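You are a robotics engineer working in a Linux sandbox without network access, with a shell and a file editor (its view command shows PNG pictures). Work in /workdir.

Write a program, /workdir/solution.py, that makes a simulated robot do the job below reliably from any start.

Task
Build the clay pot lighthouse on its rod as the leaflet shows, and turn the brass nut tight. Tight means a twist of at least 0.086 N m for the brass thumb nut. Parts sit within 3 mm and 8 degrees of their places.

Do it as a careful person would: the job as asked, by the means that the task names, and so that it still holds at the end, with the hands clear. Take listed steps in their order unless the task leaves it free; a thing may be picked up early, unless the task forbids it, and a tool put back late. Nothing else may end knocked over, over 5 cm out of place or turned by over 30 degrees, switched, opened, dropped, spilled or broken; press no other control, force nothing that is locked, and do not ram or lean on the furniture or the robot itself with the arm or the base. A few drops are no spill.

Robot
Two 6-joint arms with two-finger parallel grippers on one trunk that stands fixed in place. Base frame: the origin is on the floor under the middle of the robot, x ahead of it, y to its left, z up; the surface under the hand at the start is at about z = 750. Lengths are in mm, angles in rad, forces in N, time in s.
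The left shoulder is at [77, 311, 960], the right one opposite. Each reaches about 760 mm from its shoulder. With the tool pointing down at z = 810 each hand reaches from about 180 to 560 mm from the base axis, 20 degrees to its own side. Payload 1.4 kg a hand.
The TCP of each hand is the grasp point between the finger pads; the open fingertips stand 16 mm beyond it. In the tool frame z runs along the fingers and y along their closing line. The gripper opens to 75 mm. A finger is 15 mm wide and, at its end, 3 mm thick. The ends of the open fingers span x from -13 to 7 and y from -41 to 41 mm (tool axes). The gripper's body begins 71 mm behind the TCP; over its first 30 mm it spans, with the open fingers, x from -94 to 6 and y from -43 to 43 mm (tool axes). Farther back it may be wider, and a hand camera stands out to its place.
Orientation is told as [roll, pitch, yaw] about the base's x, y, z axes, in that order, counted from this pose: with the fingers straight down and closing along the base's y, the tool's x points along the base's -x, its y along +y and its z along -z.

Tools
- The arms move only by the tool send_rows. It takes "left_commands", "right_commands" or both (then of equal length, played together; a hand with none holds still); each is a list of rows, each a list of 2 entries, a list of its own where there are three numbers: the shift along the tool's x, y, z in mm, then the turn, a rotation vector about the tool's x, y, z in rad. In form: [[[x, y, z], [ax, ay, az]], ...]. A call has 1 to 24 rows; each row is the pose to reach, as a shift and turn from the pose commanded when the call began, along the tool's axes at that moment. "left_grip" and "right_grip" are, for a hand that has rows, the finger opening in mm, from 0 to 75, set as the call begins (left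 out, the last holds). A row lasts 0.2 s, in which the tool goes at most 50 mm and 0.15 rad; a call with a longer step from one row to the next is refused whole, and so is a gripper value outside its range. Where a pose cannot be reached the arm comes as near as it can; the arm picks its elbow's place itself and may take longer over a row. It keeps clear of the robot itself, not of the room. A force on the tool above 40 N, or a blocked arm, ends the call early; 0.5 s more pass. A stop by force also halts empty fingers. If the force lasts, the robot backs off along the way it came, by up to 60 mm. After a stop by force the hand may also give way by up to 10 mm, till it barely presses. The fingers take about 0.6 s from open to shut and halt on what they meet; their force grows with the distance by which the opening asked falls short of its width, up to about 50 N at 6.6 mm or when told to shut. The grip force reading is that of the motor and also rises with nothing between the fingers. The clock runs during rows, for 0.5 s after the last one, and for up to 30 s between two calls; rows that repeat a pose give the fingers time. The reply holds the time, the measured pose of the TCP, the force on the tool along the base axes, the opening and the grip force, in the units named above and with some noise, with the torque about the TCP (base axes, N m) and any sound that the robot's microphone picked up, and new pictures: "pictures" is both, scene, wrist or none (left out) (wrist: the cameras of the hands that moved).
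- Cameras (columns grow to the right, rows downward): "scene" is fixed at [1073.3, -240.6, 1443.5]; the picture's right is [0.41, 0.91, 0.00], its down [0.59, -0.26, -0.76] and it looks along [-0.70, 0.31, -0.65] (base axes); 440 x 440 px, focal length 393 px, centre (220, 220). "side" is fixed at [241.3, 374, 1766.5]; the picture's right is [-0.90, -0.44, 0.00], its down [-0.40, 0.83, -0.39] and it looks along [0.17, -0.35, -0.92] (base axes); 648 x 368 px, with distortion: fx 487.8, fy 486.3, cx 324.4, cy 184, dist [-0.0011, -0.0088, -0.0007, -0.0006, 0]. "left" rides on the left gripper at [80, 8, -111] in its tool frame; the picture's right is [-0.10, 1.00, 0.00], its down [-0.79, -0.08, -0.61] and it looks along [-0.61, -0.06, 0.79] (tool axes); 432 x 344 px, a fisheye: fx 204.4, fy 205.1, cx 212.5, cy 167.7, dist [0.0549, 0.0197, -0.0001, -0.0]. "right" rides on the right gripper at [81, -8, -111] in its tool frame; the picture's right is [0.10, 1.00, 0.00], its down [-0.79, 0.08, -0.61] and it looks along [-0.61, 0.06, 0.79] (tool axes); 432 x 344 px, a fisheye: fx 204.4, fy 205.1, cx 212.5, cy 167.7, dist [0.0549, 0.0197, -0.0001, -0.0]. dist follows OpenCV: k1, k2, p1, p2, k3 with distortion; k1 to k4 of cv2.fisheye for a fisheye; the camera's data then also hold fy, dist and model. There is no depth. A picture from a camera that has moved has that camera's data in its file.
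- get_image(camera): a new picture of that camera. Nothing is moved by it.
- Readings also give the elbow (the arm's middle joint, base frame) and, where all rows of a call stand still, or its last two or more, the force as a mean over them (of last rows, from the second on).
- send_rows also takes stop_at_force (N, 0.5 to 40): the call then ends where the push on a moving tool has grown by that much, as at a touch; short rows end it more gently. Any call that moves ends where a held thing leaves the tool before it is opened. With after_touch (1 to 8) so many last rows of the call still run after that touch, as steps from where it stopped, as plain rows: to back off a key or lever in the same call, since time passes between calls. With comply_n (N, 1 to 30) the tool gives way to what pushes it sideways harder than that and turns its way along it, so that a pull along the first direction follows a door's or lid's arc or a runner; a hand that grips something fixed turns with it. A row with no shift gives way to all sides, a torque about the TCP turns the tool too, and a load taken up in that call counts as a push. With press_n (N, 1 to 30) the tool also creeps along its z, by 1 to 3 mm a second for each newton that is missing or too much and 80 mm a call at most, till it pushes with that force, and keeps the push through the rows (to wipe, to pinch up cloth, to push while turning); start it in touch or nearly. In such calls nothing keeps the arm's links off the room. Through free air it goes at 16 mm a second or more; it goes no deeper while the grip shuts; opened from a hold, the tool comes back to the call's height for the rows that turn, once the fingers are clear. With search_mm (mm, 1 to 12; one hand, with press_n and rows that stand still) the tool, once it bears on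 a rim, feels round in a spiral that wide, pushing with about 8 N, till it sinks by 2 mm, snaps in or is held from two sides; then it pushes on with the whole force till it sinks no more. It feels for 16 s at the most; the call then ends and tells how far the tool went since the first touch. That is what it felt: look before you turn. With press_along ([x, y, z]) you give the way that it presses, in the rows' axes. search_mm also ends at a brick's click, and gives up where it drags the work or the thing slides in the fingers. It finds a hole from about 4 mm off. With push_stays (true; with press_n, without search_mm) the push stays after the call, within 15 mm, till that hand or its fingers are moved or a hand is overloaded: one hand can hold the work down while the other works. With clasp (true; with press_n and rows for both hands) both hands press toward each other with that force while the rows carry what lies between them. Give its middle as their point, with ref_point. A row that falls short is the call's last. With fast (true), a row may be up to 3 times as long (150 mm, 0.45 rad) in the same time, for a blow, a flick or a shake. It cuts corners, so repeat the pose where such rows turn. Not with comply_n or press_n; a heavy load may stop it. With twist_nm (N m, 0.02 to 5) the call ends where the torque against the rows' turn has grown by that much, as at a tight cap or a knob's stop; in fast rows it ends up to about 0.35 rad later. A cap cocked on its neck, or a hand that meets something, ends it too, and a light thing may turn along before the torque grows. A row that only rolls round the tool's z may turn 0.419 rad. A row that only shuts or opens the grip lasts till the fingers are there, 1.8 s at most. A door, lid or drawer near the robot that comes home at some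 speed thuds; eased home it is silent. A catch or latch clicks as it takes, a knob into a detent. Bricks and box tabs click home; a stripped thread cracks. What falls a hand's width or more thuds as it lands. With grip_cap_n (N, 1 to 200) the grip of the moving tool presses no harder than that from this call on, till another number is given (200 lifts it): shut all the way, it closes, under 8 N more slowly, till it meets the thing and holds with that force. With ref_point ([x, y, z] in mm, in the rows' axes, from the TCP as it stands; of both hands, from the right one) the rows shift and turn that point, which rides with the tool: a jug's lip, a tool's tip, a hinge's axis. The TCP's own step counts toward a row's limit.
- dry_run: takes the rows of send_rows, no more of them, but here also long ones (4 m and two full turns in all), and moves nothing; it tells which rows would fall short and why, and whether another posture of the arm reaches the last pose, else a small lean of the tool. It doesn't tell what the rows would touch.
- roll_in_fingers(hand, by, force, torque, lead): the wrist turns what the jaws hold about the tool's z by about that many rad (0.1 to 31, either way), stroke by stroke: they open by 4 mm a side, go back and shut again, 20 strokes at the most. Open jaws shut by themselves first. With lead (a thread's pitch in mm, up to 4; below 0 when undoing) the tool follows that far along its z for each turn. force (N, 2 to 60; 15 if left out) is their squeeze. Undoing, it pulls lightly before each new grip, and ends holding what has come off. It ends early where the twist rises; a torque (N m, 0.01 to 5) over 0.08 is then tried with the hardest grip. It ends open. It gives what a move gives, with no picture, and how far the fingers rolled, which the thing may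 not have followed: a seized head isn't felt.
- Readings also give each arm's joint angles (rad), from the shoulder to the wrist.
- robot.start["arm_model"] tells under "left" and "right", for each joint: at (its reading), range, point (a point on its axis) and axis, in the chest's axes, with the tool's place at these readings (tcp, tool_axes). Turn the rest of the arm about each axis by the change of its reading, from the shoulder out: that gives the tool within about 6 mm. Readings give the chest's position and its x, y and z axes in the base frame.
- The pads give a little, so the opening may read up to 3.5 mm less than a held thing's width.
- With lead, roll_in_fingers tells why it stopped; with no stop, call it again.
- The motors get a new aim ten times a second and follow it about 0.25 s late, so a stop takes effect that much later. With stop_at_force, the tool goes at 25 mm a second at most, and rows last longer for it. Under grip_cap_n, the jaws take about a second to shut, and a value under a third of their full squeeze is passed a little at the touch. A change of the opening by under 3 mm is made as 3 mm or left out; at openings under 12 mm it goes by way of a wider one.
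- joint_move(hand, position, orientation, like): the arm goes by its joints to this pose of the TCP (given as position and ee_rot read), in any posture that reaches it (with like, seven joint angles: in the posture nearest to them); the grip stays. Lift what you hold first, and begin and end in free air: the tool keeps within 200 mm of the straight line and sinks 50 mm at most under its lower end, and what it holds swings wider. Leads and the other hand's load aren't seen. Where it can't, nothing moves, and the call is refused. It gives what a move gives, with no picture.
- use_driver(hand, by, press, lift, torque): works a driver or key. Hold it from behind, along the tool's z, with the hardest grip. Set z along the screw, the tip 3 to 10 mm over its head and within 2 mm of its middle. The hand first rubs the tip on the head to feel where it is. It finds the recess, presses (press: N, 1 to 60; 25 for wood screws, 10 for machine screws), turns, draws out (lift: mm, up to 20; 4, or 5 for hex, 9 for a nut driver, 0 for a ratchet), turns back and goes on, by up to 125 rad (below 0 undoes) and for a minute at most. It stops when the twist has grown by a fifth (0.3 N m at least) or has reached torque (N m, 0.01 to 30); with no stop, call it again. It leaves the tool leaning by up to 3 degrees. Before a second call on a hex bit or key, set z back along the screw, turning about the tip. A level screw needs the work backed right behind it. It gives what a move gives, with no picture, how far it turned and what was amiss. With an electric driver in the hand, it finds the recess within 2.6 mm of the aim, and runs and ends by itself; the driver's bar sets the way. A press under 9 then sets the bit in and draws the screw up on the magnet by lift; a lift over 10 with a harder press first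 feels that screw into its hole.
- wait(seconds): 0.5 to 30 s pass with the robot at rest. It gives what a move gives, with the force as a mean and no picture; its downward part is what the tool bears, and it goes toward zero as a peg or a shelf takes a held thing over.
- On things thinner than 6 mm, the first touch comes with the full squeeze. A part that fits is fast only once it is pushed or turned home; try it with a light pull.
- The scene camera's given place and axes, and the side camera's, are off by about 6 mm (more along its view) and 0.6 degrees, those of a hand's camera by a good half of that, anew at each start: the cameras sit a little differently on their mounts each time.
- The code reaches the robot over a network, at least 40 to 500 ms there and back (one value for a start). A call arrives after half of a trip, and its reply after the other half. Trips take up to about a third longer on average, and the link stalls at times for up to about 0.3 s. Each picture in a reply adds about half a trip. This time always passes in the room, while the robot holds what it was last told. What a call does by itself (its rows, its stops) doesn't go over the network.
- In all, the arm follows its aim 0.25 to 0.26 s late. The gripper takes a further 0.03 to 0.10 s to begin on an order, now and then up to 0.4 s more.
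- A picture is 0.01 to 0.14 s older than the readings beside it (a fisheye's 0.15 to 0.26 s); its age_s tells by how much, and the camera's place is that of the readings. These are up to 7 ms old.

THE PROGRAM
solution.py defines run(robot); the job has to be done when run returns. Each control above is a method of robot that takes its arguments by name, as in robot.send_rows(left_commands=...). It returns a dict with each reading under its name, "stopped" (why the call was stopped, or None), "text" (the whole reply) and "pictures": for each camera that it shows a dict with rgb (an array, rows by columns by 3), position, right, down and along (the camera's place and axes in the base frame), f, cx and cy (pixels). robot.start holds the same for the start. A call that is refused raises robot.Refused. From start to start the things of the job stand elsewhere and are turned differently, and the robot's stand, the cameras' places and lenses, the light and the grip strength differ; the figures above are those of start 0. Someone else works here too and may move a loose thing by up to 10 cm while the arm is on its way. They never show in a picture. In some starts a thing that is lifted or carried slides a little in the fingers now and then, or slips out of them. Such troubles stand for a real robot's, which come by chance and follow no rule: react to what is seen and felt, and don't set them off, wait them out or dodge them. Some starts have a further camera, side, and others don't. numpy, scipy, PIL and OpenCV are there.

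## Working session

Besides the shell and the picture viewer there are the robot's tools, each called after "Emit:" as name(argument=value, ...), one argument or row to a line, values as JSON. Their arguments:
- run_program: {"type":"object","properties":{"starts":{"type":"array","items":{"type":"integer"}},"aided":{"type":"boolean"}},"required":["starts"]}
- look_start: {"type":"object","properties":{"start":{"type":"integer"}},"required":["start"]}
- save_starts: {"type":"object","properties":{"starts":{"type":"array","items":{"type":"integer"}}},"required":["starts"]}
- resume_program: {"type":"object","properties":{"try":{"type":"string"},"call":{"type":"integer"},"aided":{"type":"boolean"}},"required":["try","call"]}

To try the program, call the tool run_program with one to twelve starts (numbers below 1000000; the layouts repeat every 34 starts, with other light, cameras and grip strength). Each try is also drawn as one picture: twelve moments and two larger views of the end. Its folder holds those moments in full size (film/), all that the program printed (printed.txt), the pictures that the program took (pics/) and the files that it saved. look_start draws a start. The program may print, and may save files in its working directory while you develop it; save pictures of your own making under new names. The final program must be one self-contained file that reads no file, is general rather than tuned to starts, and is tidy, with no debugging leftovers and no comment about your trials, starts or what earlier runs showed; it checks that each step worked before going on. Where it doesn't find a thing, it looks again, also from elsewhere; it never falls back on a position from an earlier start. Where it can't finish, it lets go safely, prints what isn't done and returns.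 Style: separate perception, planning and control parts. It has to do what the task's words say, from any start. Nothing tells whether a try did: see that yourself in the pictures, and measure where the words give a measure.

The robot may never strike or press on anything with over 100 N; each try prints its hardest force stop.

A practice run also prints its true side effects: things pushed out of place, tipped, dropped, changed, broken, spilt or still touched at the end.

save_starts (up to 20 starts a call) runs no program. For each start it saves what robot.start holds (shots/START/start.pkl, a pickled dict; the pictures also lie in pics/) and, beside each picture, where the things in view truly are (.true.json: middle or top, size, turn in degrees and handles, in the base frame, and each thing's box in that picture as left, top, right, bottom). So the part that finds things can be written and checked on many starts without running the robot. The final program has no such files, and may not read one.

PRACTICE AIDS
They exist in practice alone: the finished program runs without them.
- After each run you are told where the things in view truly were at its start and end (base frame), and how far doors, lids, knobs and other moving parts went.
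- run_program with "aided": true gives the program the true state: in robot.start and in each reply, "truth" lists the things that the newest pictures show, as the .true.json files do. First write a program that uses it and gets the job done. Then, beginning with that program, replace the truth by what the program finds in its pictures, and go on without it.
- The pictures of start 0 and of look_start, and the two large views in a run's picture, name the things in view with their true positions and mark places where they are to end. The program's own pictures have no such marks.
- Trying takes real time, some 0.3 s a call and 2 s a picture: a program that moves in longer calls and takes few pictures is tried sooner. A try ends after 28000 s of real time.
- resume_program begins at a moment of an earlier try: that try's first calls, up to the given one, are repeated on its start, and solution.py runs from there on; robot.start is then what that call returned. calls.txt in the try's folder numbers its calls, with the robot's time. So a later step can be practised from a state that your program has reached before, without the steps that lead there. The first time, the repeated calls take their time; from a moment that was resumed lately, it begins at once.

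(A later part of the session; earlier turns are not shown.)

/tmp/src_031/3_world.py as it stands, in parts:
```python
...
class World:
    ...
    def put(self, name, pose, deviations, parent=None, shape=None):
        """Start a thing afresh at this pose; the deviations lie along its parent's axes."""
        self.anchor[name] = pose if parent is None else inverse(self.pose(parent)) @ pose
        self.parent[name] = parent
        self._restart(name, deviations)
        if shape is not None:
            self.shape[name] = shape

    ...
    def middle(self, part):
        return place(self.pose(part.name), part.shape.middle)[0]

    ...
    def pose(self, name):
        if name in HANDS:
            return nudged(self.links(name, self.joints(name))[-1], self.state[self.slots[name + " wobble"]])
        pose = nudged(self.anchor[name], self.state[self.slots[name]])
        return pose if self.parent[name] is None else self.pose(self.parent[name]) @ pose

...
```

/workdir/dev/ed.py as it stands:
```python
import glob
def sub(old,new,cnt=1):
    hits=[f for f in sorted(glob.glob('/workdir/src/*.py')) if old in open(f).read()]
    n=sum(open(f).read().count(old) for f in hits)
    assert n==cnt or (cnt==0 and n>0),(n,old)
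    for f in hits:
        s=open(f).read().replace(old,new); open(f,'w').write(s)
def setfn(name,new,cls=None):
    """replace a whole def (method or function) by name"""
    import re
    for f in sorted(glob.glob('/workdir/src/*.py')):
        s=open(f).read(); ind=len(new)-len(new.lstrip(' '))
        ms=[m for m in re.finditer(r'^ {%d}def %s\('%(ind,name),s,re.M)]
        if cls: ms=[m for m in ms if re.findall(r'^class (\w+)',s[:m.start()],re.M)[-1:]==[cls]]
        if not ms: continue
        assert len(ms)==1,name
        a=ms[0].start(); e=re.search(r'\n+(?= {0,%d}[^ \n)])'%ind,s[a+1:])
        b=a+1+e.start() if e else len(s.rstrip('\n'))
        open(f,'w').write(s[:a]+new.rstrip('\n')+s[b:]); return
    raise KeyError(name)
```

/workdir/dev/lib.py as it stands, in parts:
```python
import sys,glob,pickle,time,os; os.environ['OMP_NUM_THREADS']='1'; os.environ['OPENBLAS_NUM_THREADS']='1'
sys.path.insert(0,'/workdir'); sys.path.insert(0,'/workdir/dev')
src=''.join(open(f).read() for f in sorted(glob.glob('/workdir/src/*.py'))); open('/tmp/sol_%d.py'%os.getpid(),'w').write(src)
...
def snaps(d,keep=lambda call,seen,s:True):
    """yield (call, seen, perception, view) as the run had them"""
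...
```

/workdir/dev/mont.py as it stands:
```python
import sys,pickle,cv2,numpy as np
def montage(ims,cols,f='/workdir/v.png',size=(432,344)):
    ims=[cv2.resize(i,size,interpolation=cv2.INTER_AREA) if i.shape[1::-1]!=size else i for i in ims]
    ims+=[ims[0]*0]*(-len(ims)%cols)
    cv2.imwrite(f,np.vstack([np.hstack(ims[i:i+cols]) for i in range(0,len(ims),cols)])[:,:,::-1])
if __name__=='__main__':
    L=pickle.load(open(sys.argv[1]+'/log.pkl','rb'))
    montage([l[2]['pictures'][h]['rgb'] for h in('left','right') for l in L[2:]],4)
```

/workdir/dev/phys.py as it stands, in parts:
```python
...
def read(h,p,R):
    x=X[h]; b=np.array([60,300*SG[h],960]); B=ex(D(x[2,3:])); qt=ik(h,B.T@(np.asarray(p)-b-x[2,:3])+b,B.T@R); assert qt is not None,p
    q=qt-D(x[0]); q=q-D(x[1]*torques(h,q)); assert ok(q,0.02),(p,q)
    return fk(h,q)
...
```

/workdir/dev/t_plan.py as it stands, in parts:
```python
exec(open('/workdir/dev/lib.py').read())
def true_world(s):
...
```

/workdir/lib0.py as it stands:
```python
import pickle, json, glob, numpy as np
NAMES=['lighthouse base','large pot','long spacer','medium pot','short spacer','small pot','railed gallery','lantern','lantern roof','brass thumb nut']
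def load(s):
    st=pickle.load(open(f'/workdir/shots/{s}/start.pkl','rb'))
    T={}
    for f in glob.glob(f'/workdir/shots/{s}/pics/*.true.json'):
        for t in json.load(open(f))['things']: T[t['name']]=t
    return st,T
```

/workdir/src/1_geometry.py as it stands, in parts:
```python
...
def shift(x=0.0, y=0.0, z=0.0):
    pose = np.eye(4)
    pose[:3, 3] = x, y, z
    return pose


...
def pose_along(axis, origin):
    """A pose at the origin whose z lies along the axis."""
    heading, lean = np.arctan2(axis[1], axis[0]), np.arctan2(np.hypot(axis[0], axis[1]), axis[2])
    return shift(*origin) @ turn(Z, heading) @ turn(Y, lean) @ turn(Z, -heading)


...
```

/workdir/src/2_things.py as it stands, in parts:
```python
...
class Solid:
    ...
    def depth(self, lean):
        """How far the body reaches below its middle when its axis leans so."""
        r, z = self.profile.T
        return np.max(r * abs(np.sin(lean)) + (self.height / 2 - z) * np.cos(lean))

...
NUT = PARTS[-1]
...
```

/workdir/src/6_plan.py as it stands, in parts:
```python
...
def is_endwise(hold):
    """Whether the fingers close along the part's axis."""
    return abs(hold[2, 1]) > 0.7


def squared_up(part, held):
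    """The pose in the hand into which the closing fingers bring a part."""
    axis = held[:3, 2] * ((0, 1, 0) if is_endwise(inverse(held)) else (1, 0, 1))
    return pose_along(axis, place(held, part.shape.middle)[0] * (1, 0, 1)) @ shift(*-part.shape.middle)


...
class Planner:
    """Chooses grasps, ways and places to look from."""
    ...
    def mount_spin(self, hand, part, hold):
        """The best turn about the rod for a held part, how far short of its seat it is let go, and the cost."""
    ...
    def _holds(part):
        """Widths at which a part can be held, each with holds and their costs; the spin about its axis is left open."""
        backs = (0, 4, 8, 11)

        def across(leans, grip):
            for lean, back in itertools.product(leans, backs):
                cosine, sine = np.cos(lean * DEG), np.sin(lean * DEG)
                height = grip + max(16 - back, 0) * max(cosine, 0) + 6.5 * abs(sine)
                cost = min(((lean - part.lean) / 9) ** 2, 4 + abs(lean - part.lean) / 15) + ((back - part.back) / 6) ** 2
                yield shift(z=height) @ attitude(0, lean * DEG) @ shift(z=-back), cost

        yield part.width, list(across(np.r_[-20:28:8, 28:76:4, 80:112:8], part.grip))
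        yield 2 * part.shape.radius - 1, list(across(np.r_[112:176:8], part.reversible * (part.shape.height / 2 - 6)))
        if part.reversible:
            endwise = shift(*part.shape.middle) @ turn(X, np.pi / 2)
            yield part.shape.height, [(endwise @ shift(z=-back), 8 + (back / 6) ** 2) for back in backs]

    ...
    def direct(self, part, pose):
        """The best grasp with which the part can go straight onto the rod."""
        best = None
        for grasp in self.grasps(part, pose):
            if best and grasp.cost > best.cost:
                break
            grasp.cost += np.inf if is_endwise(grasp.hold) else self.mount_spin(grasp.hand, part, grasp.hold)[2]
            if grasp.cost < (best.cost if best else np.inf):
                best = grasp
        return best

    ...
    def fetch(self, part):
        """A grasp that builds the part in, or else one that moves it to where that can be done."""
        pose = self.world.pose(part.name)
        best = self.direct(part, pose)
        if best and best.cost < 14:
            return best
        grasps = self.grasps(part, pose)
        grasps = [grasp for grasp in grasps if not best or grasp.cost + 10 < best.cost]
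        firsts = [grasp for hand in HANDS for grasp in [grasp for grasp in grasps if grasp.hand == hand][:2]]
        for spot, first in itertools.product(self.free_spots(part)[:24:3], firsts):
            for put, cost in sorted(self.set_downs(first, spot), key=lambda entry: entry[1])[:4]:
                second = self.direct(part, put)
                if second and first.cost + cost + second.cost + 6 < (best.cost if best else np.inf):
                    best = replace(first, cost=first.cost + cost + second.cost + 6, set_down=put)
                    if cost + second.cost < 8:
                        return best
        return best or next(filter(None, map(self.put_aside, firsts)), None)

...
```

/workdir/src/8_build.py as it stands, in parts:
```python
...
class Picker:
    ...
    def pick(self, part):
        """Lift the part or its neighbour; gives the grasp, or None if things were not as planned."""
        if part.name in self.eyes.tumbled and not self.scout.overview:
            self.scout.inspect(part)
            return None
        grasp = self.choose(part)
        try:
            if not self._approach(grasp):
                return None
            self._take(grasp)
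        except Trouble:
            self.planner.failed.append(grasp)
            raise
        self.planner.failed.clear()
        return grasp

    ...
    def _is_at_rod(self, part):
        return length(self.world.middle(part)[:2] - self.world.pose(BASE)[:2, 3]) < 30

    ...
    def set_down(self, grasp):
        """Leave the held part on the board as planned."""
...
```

```bash
cd /workdir && cat > /tmp/e8.py <<'EOF'
import sys; sys.path.insert(0,'/workdir/dev')
from ed import *
sub('if part.name in self.eyes.tumbled and not self.scout.overview:','if part.name in self.eyes.tumbled and not self.scout.overview and not self._is_at_rod(part):')
EOF
python3 /tmp/e8.py; cat dev/t_plan.py; cat > /tmp/p.py <<'EOF'
exec(open('/workdir/dev/lib.py').read())
def say(g): return None if g is None else f"{g.hand} lean {np.degrees(np.arccos(-g.hold[2,2])):.0f} cost {g.cost:.1f} put {None if g.set_down is None else g.set_down[:3,2:].T.round(1).tolist()}"
for d,calls in (('runs/037_start119',(335,410,459)),('runs/036_start124',(409,)),('runs/037_start135',(330,))):
  for call,seen,per,v in snaps(d,lambda c,s,_:c in calls):
    w=per.world; pl=Planner(w); mid=w.middle(NUT); opts=[w.pose(NUT.name)]
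    if call in (410,330):
        opts=[pose_along(np.array(a,float),(*mid[:2],759+NUT.shape.depth(np.arccos(a[2]))))@shift(*-NUT.shape.middle) for a in [(0,0,-1)]+[(np.cos(h)*s,np.sin(h)*s,c) for s,c in ((1,0),(.7,-.71)) for h in np.arange(4)*np.pi/2]]
    for p in opts:
        w.put(NUT.name,p,np.zeros(6)); out=[]; t=time.time()
        for k in range(4):
            g=pl.fetch(NUT); out.append(say(g))
            if g is None or g.set_down is None: break
            w.put(NUT.name,g.set_down,np.zeros(6))
        print(call,p[:3,2].round(1),out,round(time.time()-t,1),flush=True)
EOF
python3 /tmp/p.py
```

```text
exec(open('/workdir/dev/lib.py').read())
def true_world(s):
    st,T=load(s); per=Perception(st); w=per.world
    t=T.get('green project board')
    if t: w.put('board',shift(*t['centre'][:2],759)@turn(Z,(t['yaw']+90)*DEG),np.zeros(6),shape=BOARD)
    else:
        V=[per.view(c,p) for c,p in st['pictures'].items() if c not in HANDS]; per.find_board(V); [per.fit_board(v) for v in V]
    w.put(BASE,truth_pose(T['lighthouse base'],0),RESTING_SPREAD,shape=STAND)
    for p in PARTS:
        t=T[p.name]; c=np.array(t['centre']); lean=t['tilt']*DEG
        out=per.ground(c)[2]
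        if t['tilt']==90 and abs(t['size'][0]-t['size'][1])>=0 and s in (2,19,30): out=np.array([-out[1],out[0],0])
        pose=pose_along(out*np.sin(lean)+[0,0,np.cos(lean)],c)@shift(*-p.shape.middle)
        if not lean: pose=truth_pose(t,0)
        w.put(p.name,pose,RESTING_SPREAD,shape=p.shape)
    return per
if __name__=='__main__':
  for s in map(int,sys.argv[1:]):
    per=true_world(s); w=per.world; pl=Planner(w); t0=time.time(); line=''
    for p in PARTS:
        for k in range(3):
            g=pl.fetch(p)
            if g is None: line+=' NONE(%s)'%p.name[:9]; break
            line+=' %s%d:%.0f'%(g.hand[0],np.degrees(np.arccos(-g.hold[2,2])).round(),g.cost)
            if g.set_down is None: break
            line+='>'; w.put(p.name,g.set_down,RESTING_SPREAD)
        if g is not None and g.set_down is None:
            sp,sh,_=pl.mount_spin(g.hand,p,g.hold); B=pl.mount_poses(p,sp,g.hold,sh); O=pl.observe_from(OTHER[g.hand],B)
            if not len(O): line+='!obs'
            elif abs(unit(O[0][:2,2])@unit(B[0,:2,1]))<.75: line+='~'
        w.put(p.name,w.pose(BASE)@shift(z=p.seat),RESTING_SPREAD,BASE)
    hold=shift(-3.5,0,14)@attitude(0,42*DEG)
    print(s,line,'nut',[round(-np.degrees(np.diff(pl._nut_sweep(h))[0])) for h in HANDS],'%.0fs'%(time.time()-t0),flush=True)
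335 [ 0.1 -0.7  0.7] ['left lean 88 cost 27.9 put [[-0.9, -0.5, 0.0], [379.8, -32.5, 770.6]]', 'left lean 48 cost 7.9 put None'] 1.3
410 [ 0.  0. -1.] ['right lean 144 cost 31.6 put [[0.9, 0.5, 0.0], [384.9, 81.5, 770.6]]', 'left lean 64 cost 10.9 put None'] 21.7
410 [1. 0. 0.] ['right lean 88 cost 23.7 put [[0.5, 0.9, 0.0], [364.9, -13.7, 770.6]]', 'left lean 52 cost 8.0 put None'] 74.4
410 [0. 1. 0.] ['right lean 88 cost 24.0 put [[0.5, 0.9, 0.0], [364.9, -13.7, 770.6]]', 'left lean 52 cost 8.0 put None'] 35.2
410 [-1.  0.  0.] [None] 0.2
410 [-0. -1.  0.] ['right lean 52 cost 17.6 put [[0.0, 0.0, 1.0], [371.6, -35.9, 759.0]]', 'left lean 36 cost 1.6 put None'] 7.5
410 [ 0.7  0.  -0.7] ['right lean 128 cost 26.5 put [[0.5, 0.9, 0.0], [394.8, -11.5, 770.6]]', 'left lean 52 cost 8.0 put None'] 83.5
410 [ 0.   0.7 -0.7] ['right lean 120 cost 26.5 put [[0.5, 0.9, 0.0], [394.8, -11.5, 770.6]]', 'left lean 52 cost 8.0 put None'] 75.0
410 [-0.7  0.  -0.7] ['left lean 112 cost 30.6 put [[-0.5, -0.9, 0.0], [397.2, 93.7, 770.6]]', 'left lean 52 cost 7.5 put None'] 49.4
410 [-0.  -0.7 -0.7] ['right lean 104 cost 29.5 put [[0.5, 0.9, 0.0], [364.9, -13.7, 770.6]]', 'left lean 52 cost 8.0 put None'] 78.3
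459 [ 0.9  0.4 -0. ] ['right lean 88 cost 23.8 put [[0.5, 0.9, 0.0], [367.2, -43.5, 770.6]]', 'left lean 52 cost 8.2 put None'] 68.1
409 [ 1.  -0.1  0.2] ['left lean 120 cost 27.4 put [[0.5, -0.9, 0.0], [404.1, -103.2, 770.6]]', 'right lean 56 cost 8.2 put None'] 63.0
330 [ 0.  0. -1.] ['left lean 144 cost 29.5 put [[0.9, -0.5, 0.0], [349.2, -70.8, 770.6]]', 'right lean 52 cost 6.9 put None'] 0.9
330 [1. 0. 0.] ['left lean 136 cost 43.3 put [[0.9, -0.5, 0.0], [349.2, -70.8, 770.6]]', 'right lean 52 cost 6.9 put None'] 0.9
330 [0. 1. 0.] [None] 0.3
330 [-1.  0.  0.] [None] 0.2
330 [-0. -1.  0.] [None] 0.5
330 [ 0.7  0.  -0.7] [None] 9.6
330 [ 0.   0.7 -0.7] ['right lean 144 cost 47.5 put [[0.9, -0.5, 0.0], [349.2, -70.8, 770.6]]', 'right lean 52 cost 6.9 put None'] 1.5
330 [-0.7  0.  -0.7] ['left lean 104 cost 43.0 put [[0.5, -0.9, 0.0], [352.5, -67.5, 770.6]]', 'right lean 52 cost 6.6 put None'] 1.0
330 [-0.  -0.7 -0.7] ['left lean 128 cost 44.2 put [[0.9, -0.5, 0.0], [349.2, -70.8, 770.6]]', 'right lean 52 cost 6.9 put None'] 0.7
```

```bash
cd /workdir && cat > /tmp/e9.py <<'EOF'
import sys; sys.path.insert(0,'/workdir/dev')
from ed import *
sub('''        yield 2 * part.shape.radius - 1, list(across(np.r_[112:176:8], part.reversible * (part.shape.height / 2 - 6)))
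''','''        odd_leans = np.r_[112:176:8] if part.reversible else np.r_[112:176:8, -160:-40:16]
        yield 2 * part.shape.radius - 1, list(across(odd_leans, part.reversible * (part.shape.height / 2 - 6)))
''')
sub('if cost + second.cost < 8:','if cost + second.cost < 11:')
EOF
python3 /tmp/e9.py; python3 /tmp/p.py
```

```text
335 [ 0.1 -0.7  0.7] ['left lean 88 cost 27.9 put [[-0.9, -0.5, 0.0], [379.8, -32.5, 770.6]]', 'left lean 48 cost 7.9 put None'] 1.4
410 [ 0.  0. -1.] ['right lean 144 cost 31.6 put [[0.9, 0.5, 0.0], [384.9, 81.5, 770.6]]', 'left lean 64 cost 10.9 put None'] 22.7
410 [1. 0. 0.] ['left lean 88 cost 24.1 put [[-0.9, -0.5, 0.0], [379.3, -31.4, 770.6]]', 'left lean 48 cost 7.9 put None'] 3.5
410 [0. 1. 0.] ['left lean 48 cost 21.4 put None'] 40.0
410 [-1.  0.  0.] ['left lean 48 cost 21.6 put None'] 0.5
410 [-0. -1.  0.] ['left lean 88 cost 24.3 put [[-0.9, -0.5, 0.0], [379.3, -31.4, 770.6]]', 'left lean 48 cost 7.9 put None'] 6.8
410 [ 0.7  0.  -0.7] ['right lean 128 cost 26.7 put [[0.5, 0.9, 0.0], [367.1, -43.6, 770.6]]', 'left lean 52 cost 8.2 put None'] 9.8
410 [ 0.   0.7 -0.7] ['left lean 96 cost 29.4 put [[-0.9, -0.5, 0.0], [379.3, -31.4, 770.6]]', 'left lean 48 cost 7.9 put None'] 1.7
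410 [-0.7  0.  -0.7] ['left lean 96 cost 29.6 put [[-0.9, -0.5, 0.0], [379.3, -31.4, 770.6]]', 'left lean 48 cost 7.9 put None'] 1.5
410 [-0.  -0.7 -0.7] ['right lean 112 cost 29.8 put [[0.5, 0.9, 0.0], [367.1, -43.6, 770.6]]', 'left lean 52 cost 8.2 put None'] 11.1
459 [ 0.9  0.4 -0. ] ['right lean 88 cost 23.8 put [[0.5, 0.9, 0.0], [367.2, -43.5, 770.6]]', 'left lean 52 cost 8.2 put None'] 7.5
409 [ 1.  -0.1  0.2] ['left lean 120 cost 28.9 put [[0.9, 0.5, 0.0], [365.9, 3.2, 770.6]]', 'left lean 64 cost 9.8 put None'] 1.2
330 [ 0.  0. -1.] ['left lean 144 cost 29.5 put [[0.9, -0.5, 0.0], [349.2, -70.8, 770.6]]', 'right lean 52 cost 6.9 put None'] 1.8
330 [1. 0. 0.] ['left lean 136 cost 43.3 put [[0.9, -0.5, 0.0], [349.2, -70.8, 770.6]]', 'right lean 52 cost 6.9 put None'] 1.1
330 [0. 1. 0.] [None] 0.5
330 [-1.  0.  0.] [None] 0.3
330 [-0. -1.  0.] [None] 0.6
330 [ 0.7  0.  -0.7] [None] 10.4
330 [ 0.   0.7 -0.7] ['right lean 144 cost 47.5 put [[0.9, -0.5, 0.0], [349.2, -70.8, 770.6]]', 'right lean 52 cost 6.9 put None'] 2.3
330 [-0.7  0.  -0.7] ['left lean 104 cost 44.8 put [[0.0, -1.0, 0.0], [357.0, -66.3, 770.6]]', 'right lean 52 cost 8.4 put None'] 1.7
330 [-0.  -0.7 -0.7] ['left lean 128 cost 44.2 put [[0.9, -0.5, 0.0], [349.2, -70.8, 770.6]]', 'right lean 52 cost 6.9 put None'] 1.2
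```

```bash
cd /workdir && cat > /tmp/e10.py <<'EOF'
import sys; sys.path.insert(0,'/workdir/dev')
from ed import *
sub('''            grasp.cost += np.inf if is_endwise(grasp.hold) else self.mount_spin(grasp.hand, part, grasp.hold)[2]
''','''            grasp.cost += self.mount_spin(grasp.hand, part, grasp.hold)[2] if suits_rod(grasp.hold) else np.inf
''')
sub('''def squared_up(part, held):''','''def suits_rod(hold):
    """Whether a part that is held so has its hole free and the wide side of the fingers above it."""
    return not is_endwise(hold) and hold[2, 0] < 0.4


def squared_up(part, held):''')
EOF
python3 /tmp/e10.py; python3 /tmp/p.py | head -12 & python3 dev/t_survey.py runs/037_start119 runs/037_start125 runs/037_start135 runs/036_start124 runs/037_start133 2>&1 | cut -c1-250; wait
```

```text
335 [ 0.1 -0.7  0.7] ['left lean 88 cost 27.9 put [[-0.9, -0.5, 0.0], [379.8, -32.5, 770.6]]', 'left lean 48 cost 7.9 put None'] 1.5
410 [ 0.  0. -1.] ['right lean 144 cost 31.6 put [[0.9, 0.5, 0.0], [384.9, 81.5, 770.6]]', 'left lean 64 cost 10.9 put None'] 23.9
410 [1. 0. 0.] ['left lean 88 cost 24.1 put [[-0.9, -0.5, 0.0], [379.3, -31.4, 770.6]]', 'left lean 48 cost 7.9 put None'] 3.8
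410 [0. 1. 0.] ['left lean 48 cost 26.7 put [[0.5, 0.9, 0.0], [367.1, -43.6, 770.6]]', 'left lean 52 cost 8.2 put None'] 1.4
410 [-1.  0.  0.] ['left lean 48 cost 26.9 put [[0.5, 0.9, 0.0], [367.1, -43.6, 770.6]]', 'left lean 52 cost 8.2 put None'] 0.8
410 [-0. -1.  0.] ['left lean 88 cost 24.3 put [[-0.9, -0.5, 0.0], [379.3, -31.4, 770.6]]', 'left lean 48 cost 7.9 put None'] 6.4
410 [ 0.7  0.  -0.7] ['right lean 128 cost 26.7 put [[0.5, 0.9, 0.0], [367.1, -43.6, 770.6]]', 'left lean 52 cost 8.2 put None'] 8.6
410 [ 0.   0.7 -0.7] ['left lean 96 cost 29.4 put [[-0.9, -0.5, 0.0], [379.3, -31.4, 770.6]]', 'left lean 48 cost 7.9 put None'] 1.3
410 [-0.7  0.  -0.7] ['left lean 96 cost 29.6 put [[-0.9, -0.5, 0.0], [379.3, -31.4, 770.6]]', 'left lean 48 cost 7.9 put None'] 1.0
410 [-0.  -0.7 -0.7] ['right lean 112 cost 29.8 put [[0.5, 0.9, 0.0], [367.1, -43.6, 770.6]]', 'left lean 52 cost 8.2 put None'] 10.0
459 [ 0.9  0.4 -0. ] ['right lean 88 cost 23.8 put [[0.5, 0.9, 0.0], [367.2, -43.5, 770.6]]', 'left lean 52 cost 8.2 put None'] 7.5
409 [ 1.  -0.1  0.2] ['left lean 120 cost 28.9 put [[0.9, 0.5, 0.0], [365.9, 3.2, 770.6]]', 'left lean 64 cost 9.8 put None'] 1.3
runs/037_start119 board [ 2.6 -3.6] ['short spacer e[ 3. -1. -0.] tilt 0/0', 'brass thumb nut e[ 2. -1.  1.] tilt 47/43']
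runs/037_start125 board  
runs/037_start135 board [-0.2  0.5] ['medium pot e[-0. -1. -0.] tilt 14/15', 'lantern e[-6. -1. -3.] tilt 90/90']
runs/036_start124 board [-2.3 -0.6] ['brass thumb nut e[ 0.  0. -1.] tilt 50/43']
runs/037_start133 board [-0.8  3.6] ['lantern e[ 0. -0.  1.] tilt 69/68']Traceback (most recent call last):
  File "/tmp/p.py", line 14, in <module>
    print(call,p[:3,2].round(1),out,round(time.time()-t,1),flush=True)
    ~~~~~^^^^^^^^^^^^^^^^^^^^^^^^^^^^^^^^^^^^^^^^^^^^^^^^^^^^^^^^^^^^^
BrokenPipeError: [Errno 32] Broken pipe
Exception ignored on flushing sys.stdout:
BrokenPipeError: [Errno 32] Broken pipe
```

```bash
cd /workdir && (timeout 550 python3 dev/t_plan.py 2 6 12 13 15 17 > /tmp/a.txt 2>&1 &  timeout 550 python3 dev/t_plan.py 22 23 24 32 33 9 > /tmp/b.txt 2>&1; wait); cat /tmp/a.txt /tmp/b.txt
```

```text
2  l60:1 l56:1 r56:1 r80:24 r48:1 l36:0 l40:0 r36:0 l40:2 nut [130, 130] 6s
6  l64:1 r56:1 l60:1 r20:9 r48:0 r36:0 r48:1 r36:1 r36:1 nut [0, 130] 4s
12  l60:1 r56:1 l56:1 r48:4 l20:11 r36:1 l40:0 l36:0 r36:0 nut [130, 130] 6s
13  l60:0 l80:24 r60:1 r52:6 l48:0 r36:0 l40:1 l36:0 l36:0 nut [130, 105] 5s
15  l60:0 r60:0 l56:1 r44:0 l48:0 l36:0 l40:0 r64:12 r44:1 nut [112, 90] 6s
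17  l60:1 l60:0 l56:1 r44:6> l44:0 l48:0 l36:0 l40:0 l36:0 l88:28> l48:8 nut [128, 0] 9s
22  l60:1 r60:0 r60:0 l44:0 l48:0 l36:0 l40:0 l36:0 l80:26> l64:10 nut [130, 0] 6s
23  l60:0 r56:1 l56:1 r44:0 l48:1 l36:0 l68:8 r36:0 r36:0 nut [130, 120] 6s
24  l60:0 l56:1 r60:1 r44:0 r68:14 l44:2 r40:0 r36:0 r36:0 nut [120, 105] 7s
32  l60:0 l72:5 r60:0 r44:0 r48:0 r36:0 l52:2 r36:1 NONE(brass thu) nut [0, 130] 5s
33  r60:0 l60:1 r60:1 r44:0 r48:0 r40:1 l52:4 l36:0 r40:0 nut [112, 90] 5s
9  l60:0 l60:0 r56:1 l44:0 r48:0 r44:1 l52:7 l36:0 l36:1 nut [120, 60] 5s
```

```bash
cd /workdir && ls && ls dev dev/vers && wc -l src/* && cat dev/mk.sh dev/tail.py
```

```text
__pycache__
dev
lib0.py
m_scene0.png
m_scene1.png
m_scene2.png
pics
runs
shots
solution.py
src
start0
t1.py
t2.py
v.png
v1.png
v2.png
dev:
__pycache__
ba.py
ba10.pkl
cal1.py
calls.py
col.pkl
col.py
dry.py
ed.py
em.py
fake.py
ffit.py
hard.py
kfit.py
kin.py
lib.py
mask_left.npy
mask_right.npy
mk.sh
mont.py
mounts.pkl
phys.py
pics.py
replay.py
show.py
t3.py
t4.py
t5.py
t_board.py
t_body.py
t_cal.py
t_cast.py
t_col.py
t_conf.py
t_det.py
t_det2.py
t_gal.py
t_nut.py
t_nut2.py
t_plan.py
t_plat.py
t_rod.py
t_rod2.py
t_shape.py
t_survey.py
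t_why.py
t_width.py
tail.py
tr.sh
trk.py
v1.py
vers
vis.py
zoom.py

dev/vers:
024.py
031.py
src_031
src_034
src_035
src_036
src_037
   195 src/1_geometry.py
   228 src/2_things.py
   161 src/3_world.py
   249 src/4_view.py
   380 src/5_perceive.py
   425 src/6_plan.py
   127 src/7_arms.py
   678 src/8_build.py
  2443 total
#!/bin/sh
cd /workdir; (echo "import os; os.environ['OMP_NUM_THREADS']=os.environ['OPENBLAS_NUM_THREADS']='1'"; cat src/*.py "$@" dev/tail.py) > solution.py; python3 -m py_compile solution.py


_run = run
NO_SIDE = lambda start: int(abs(start['left_position'][0]) * 10) % 2 == 0
def run(robot):
    import pickle, time, traceback, sys, copy
    global LOG
    if NO_SIDE(robot.start): robot.start['pictures'].pop('side', None); print('side camera left out')
    log = [('start', {}, robot.start)]; out = open('trace.txt', 'w'); t0 = time.time(); state = {'t': 0}; snaps = []
    class Spy:
        Refused = robot.Refused; start = robot.start
        def __getattr__(s, name):
            def call(**k):
                r = getattr(robot, name)(**k); log.append((name, k, r)); state['t'] = r.get('time', state['t'])
                for p in r.get('pictures', {}).values(): p['call'] = len(log) - 1
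                return r
            return call
    def LOG(*a): print('%d/%.0f' % (len(log) - 1, state['t']), *a, file=out, flush=True)
    track = Perception.track
    def spy_track(self, view, *a, **k):
        seen = track(self, view, *a, **k); w = self.world
        snaps.append((view.picture.get('call'), set(seen), copy.deepcopy(dict(slots=w.slots, state=w.state, anchor=w.anchor, parent=w.parent, reading=w.reading, opening=w.opening, names=list(w.shape), tones=self.board_colours))))
        return seen
    Perception.track = spy_track
    np.set_printoptions(suppress=True, linewidth=200)
    try: _run(Spy())
    except Exception: LOG(traceback.format_exc()); print('CRASH', traceback.format_exc()[-400:])
    finally:
        LOG('real', round(time.time() - t0), 'cpu', round(time.process_time()))
        for _, _, r in log[1:]:
            for p in r.get('pictures', {}).values(): p['rgb'] = cv2.imencode('.png', p['rgb'])[1]
        pickle.dump(log, open('log.pkl', 'wb')); pickle.dump(snaps, open('snaps.pkl', 'wb'))
```

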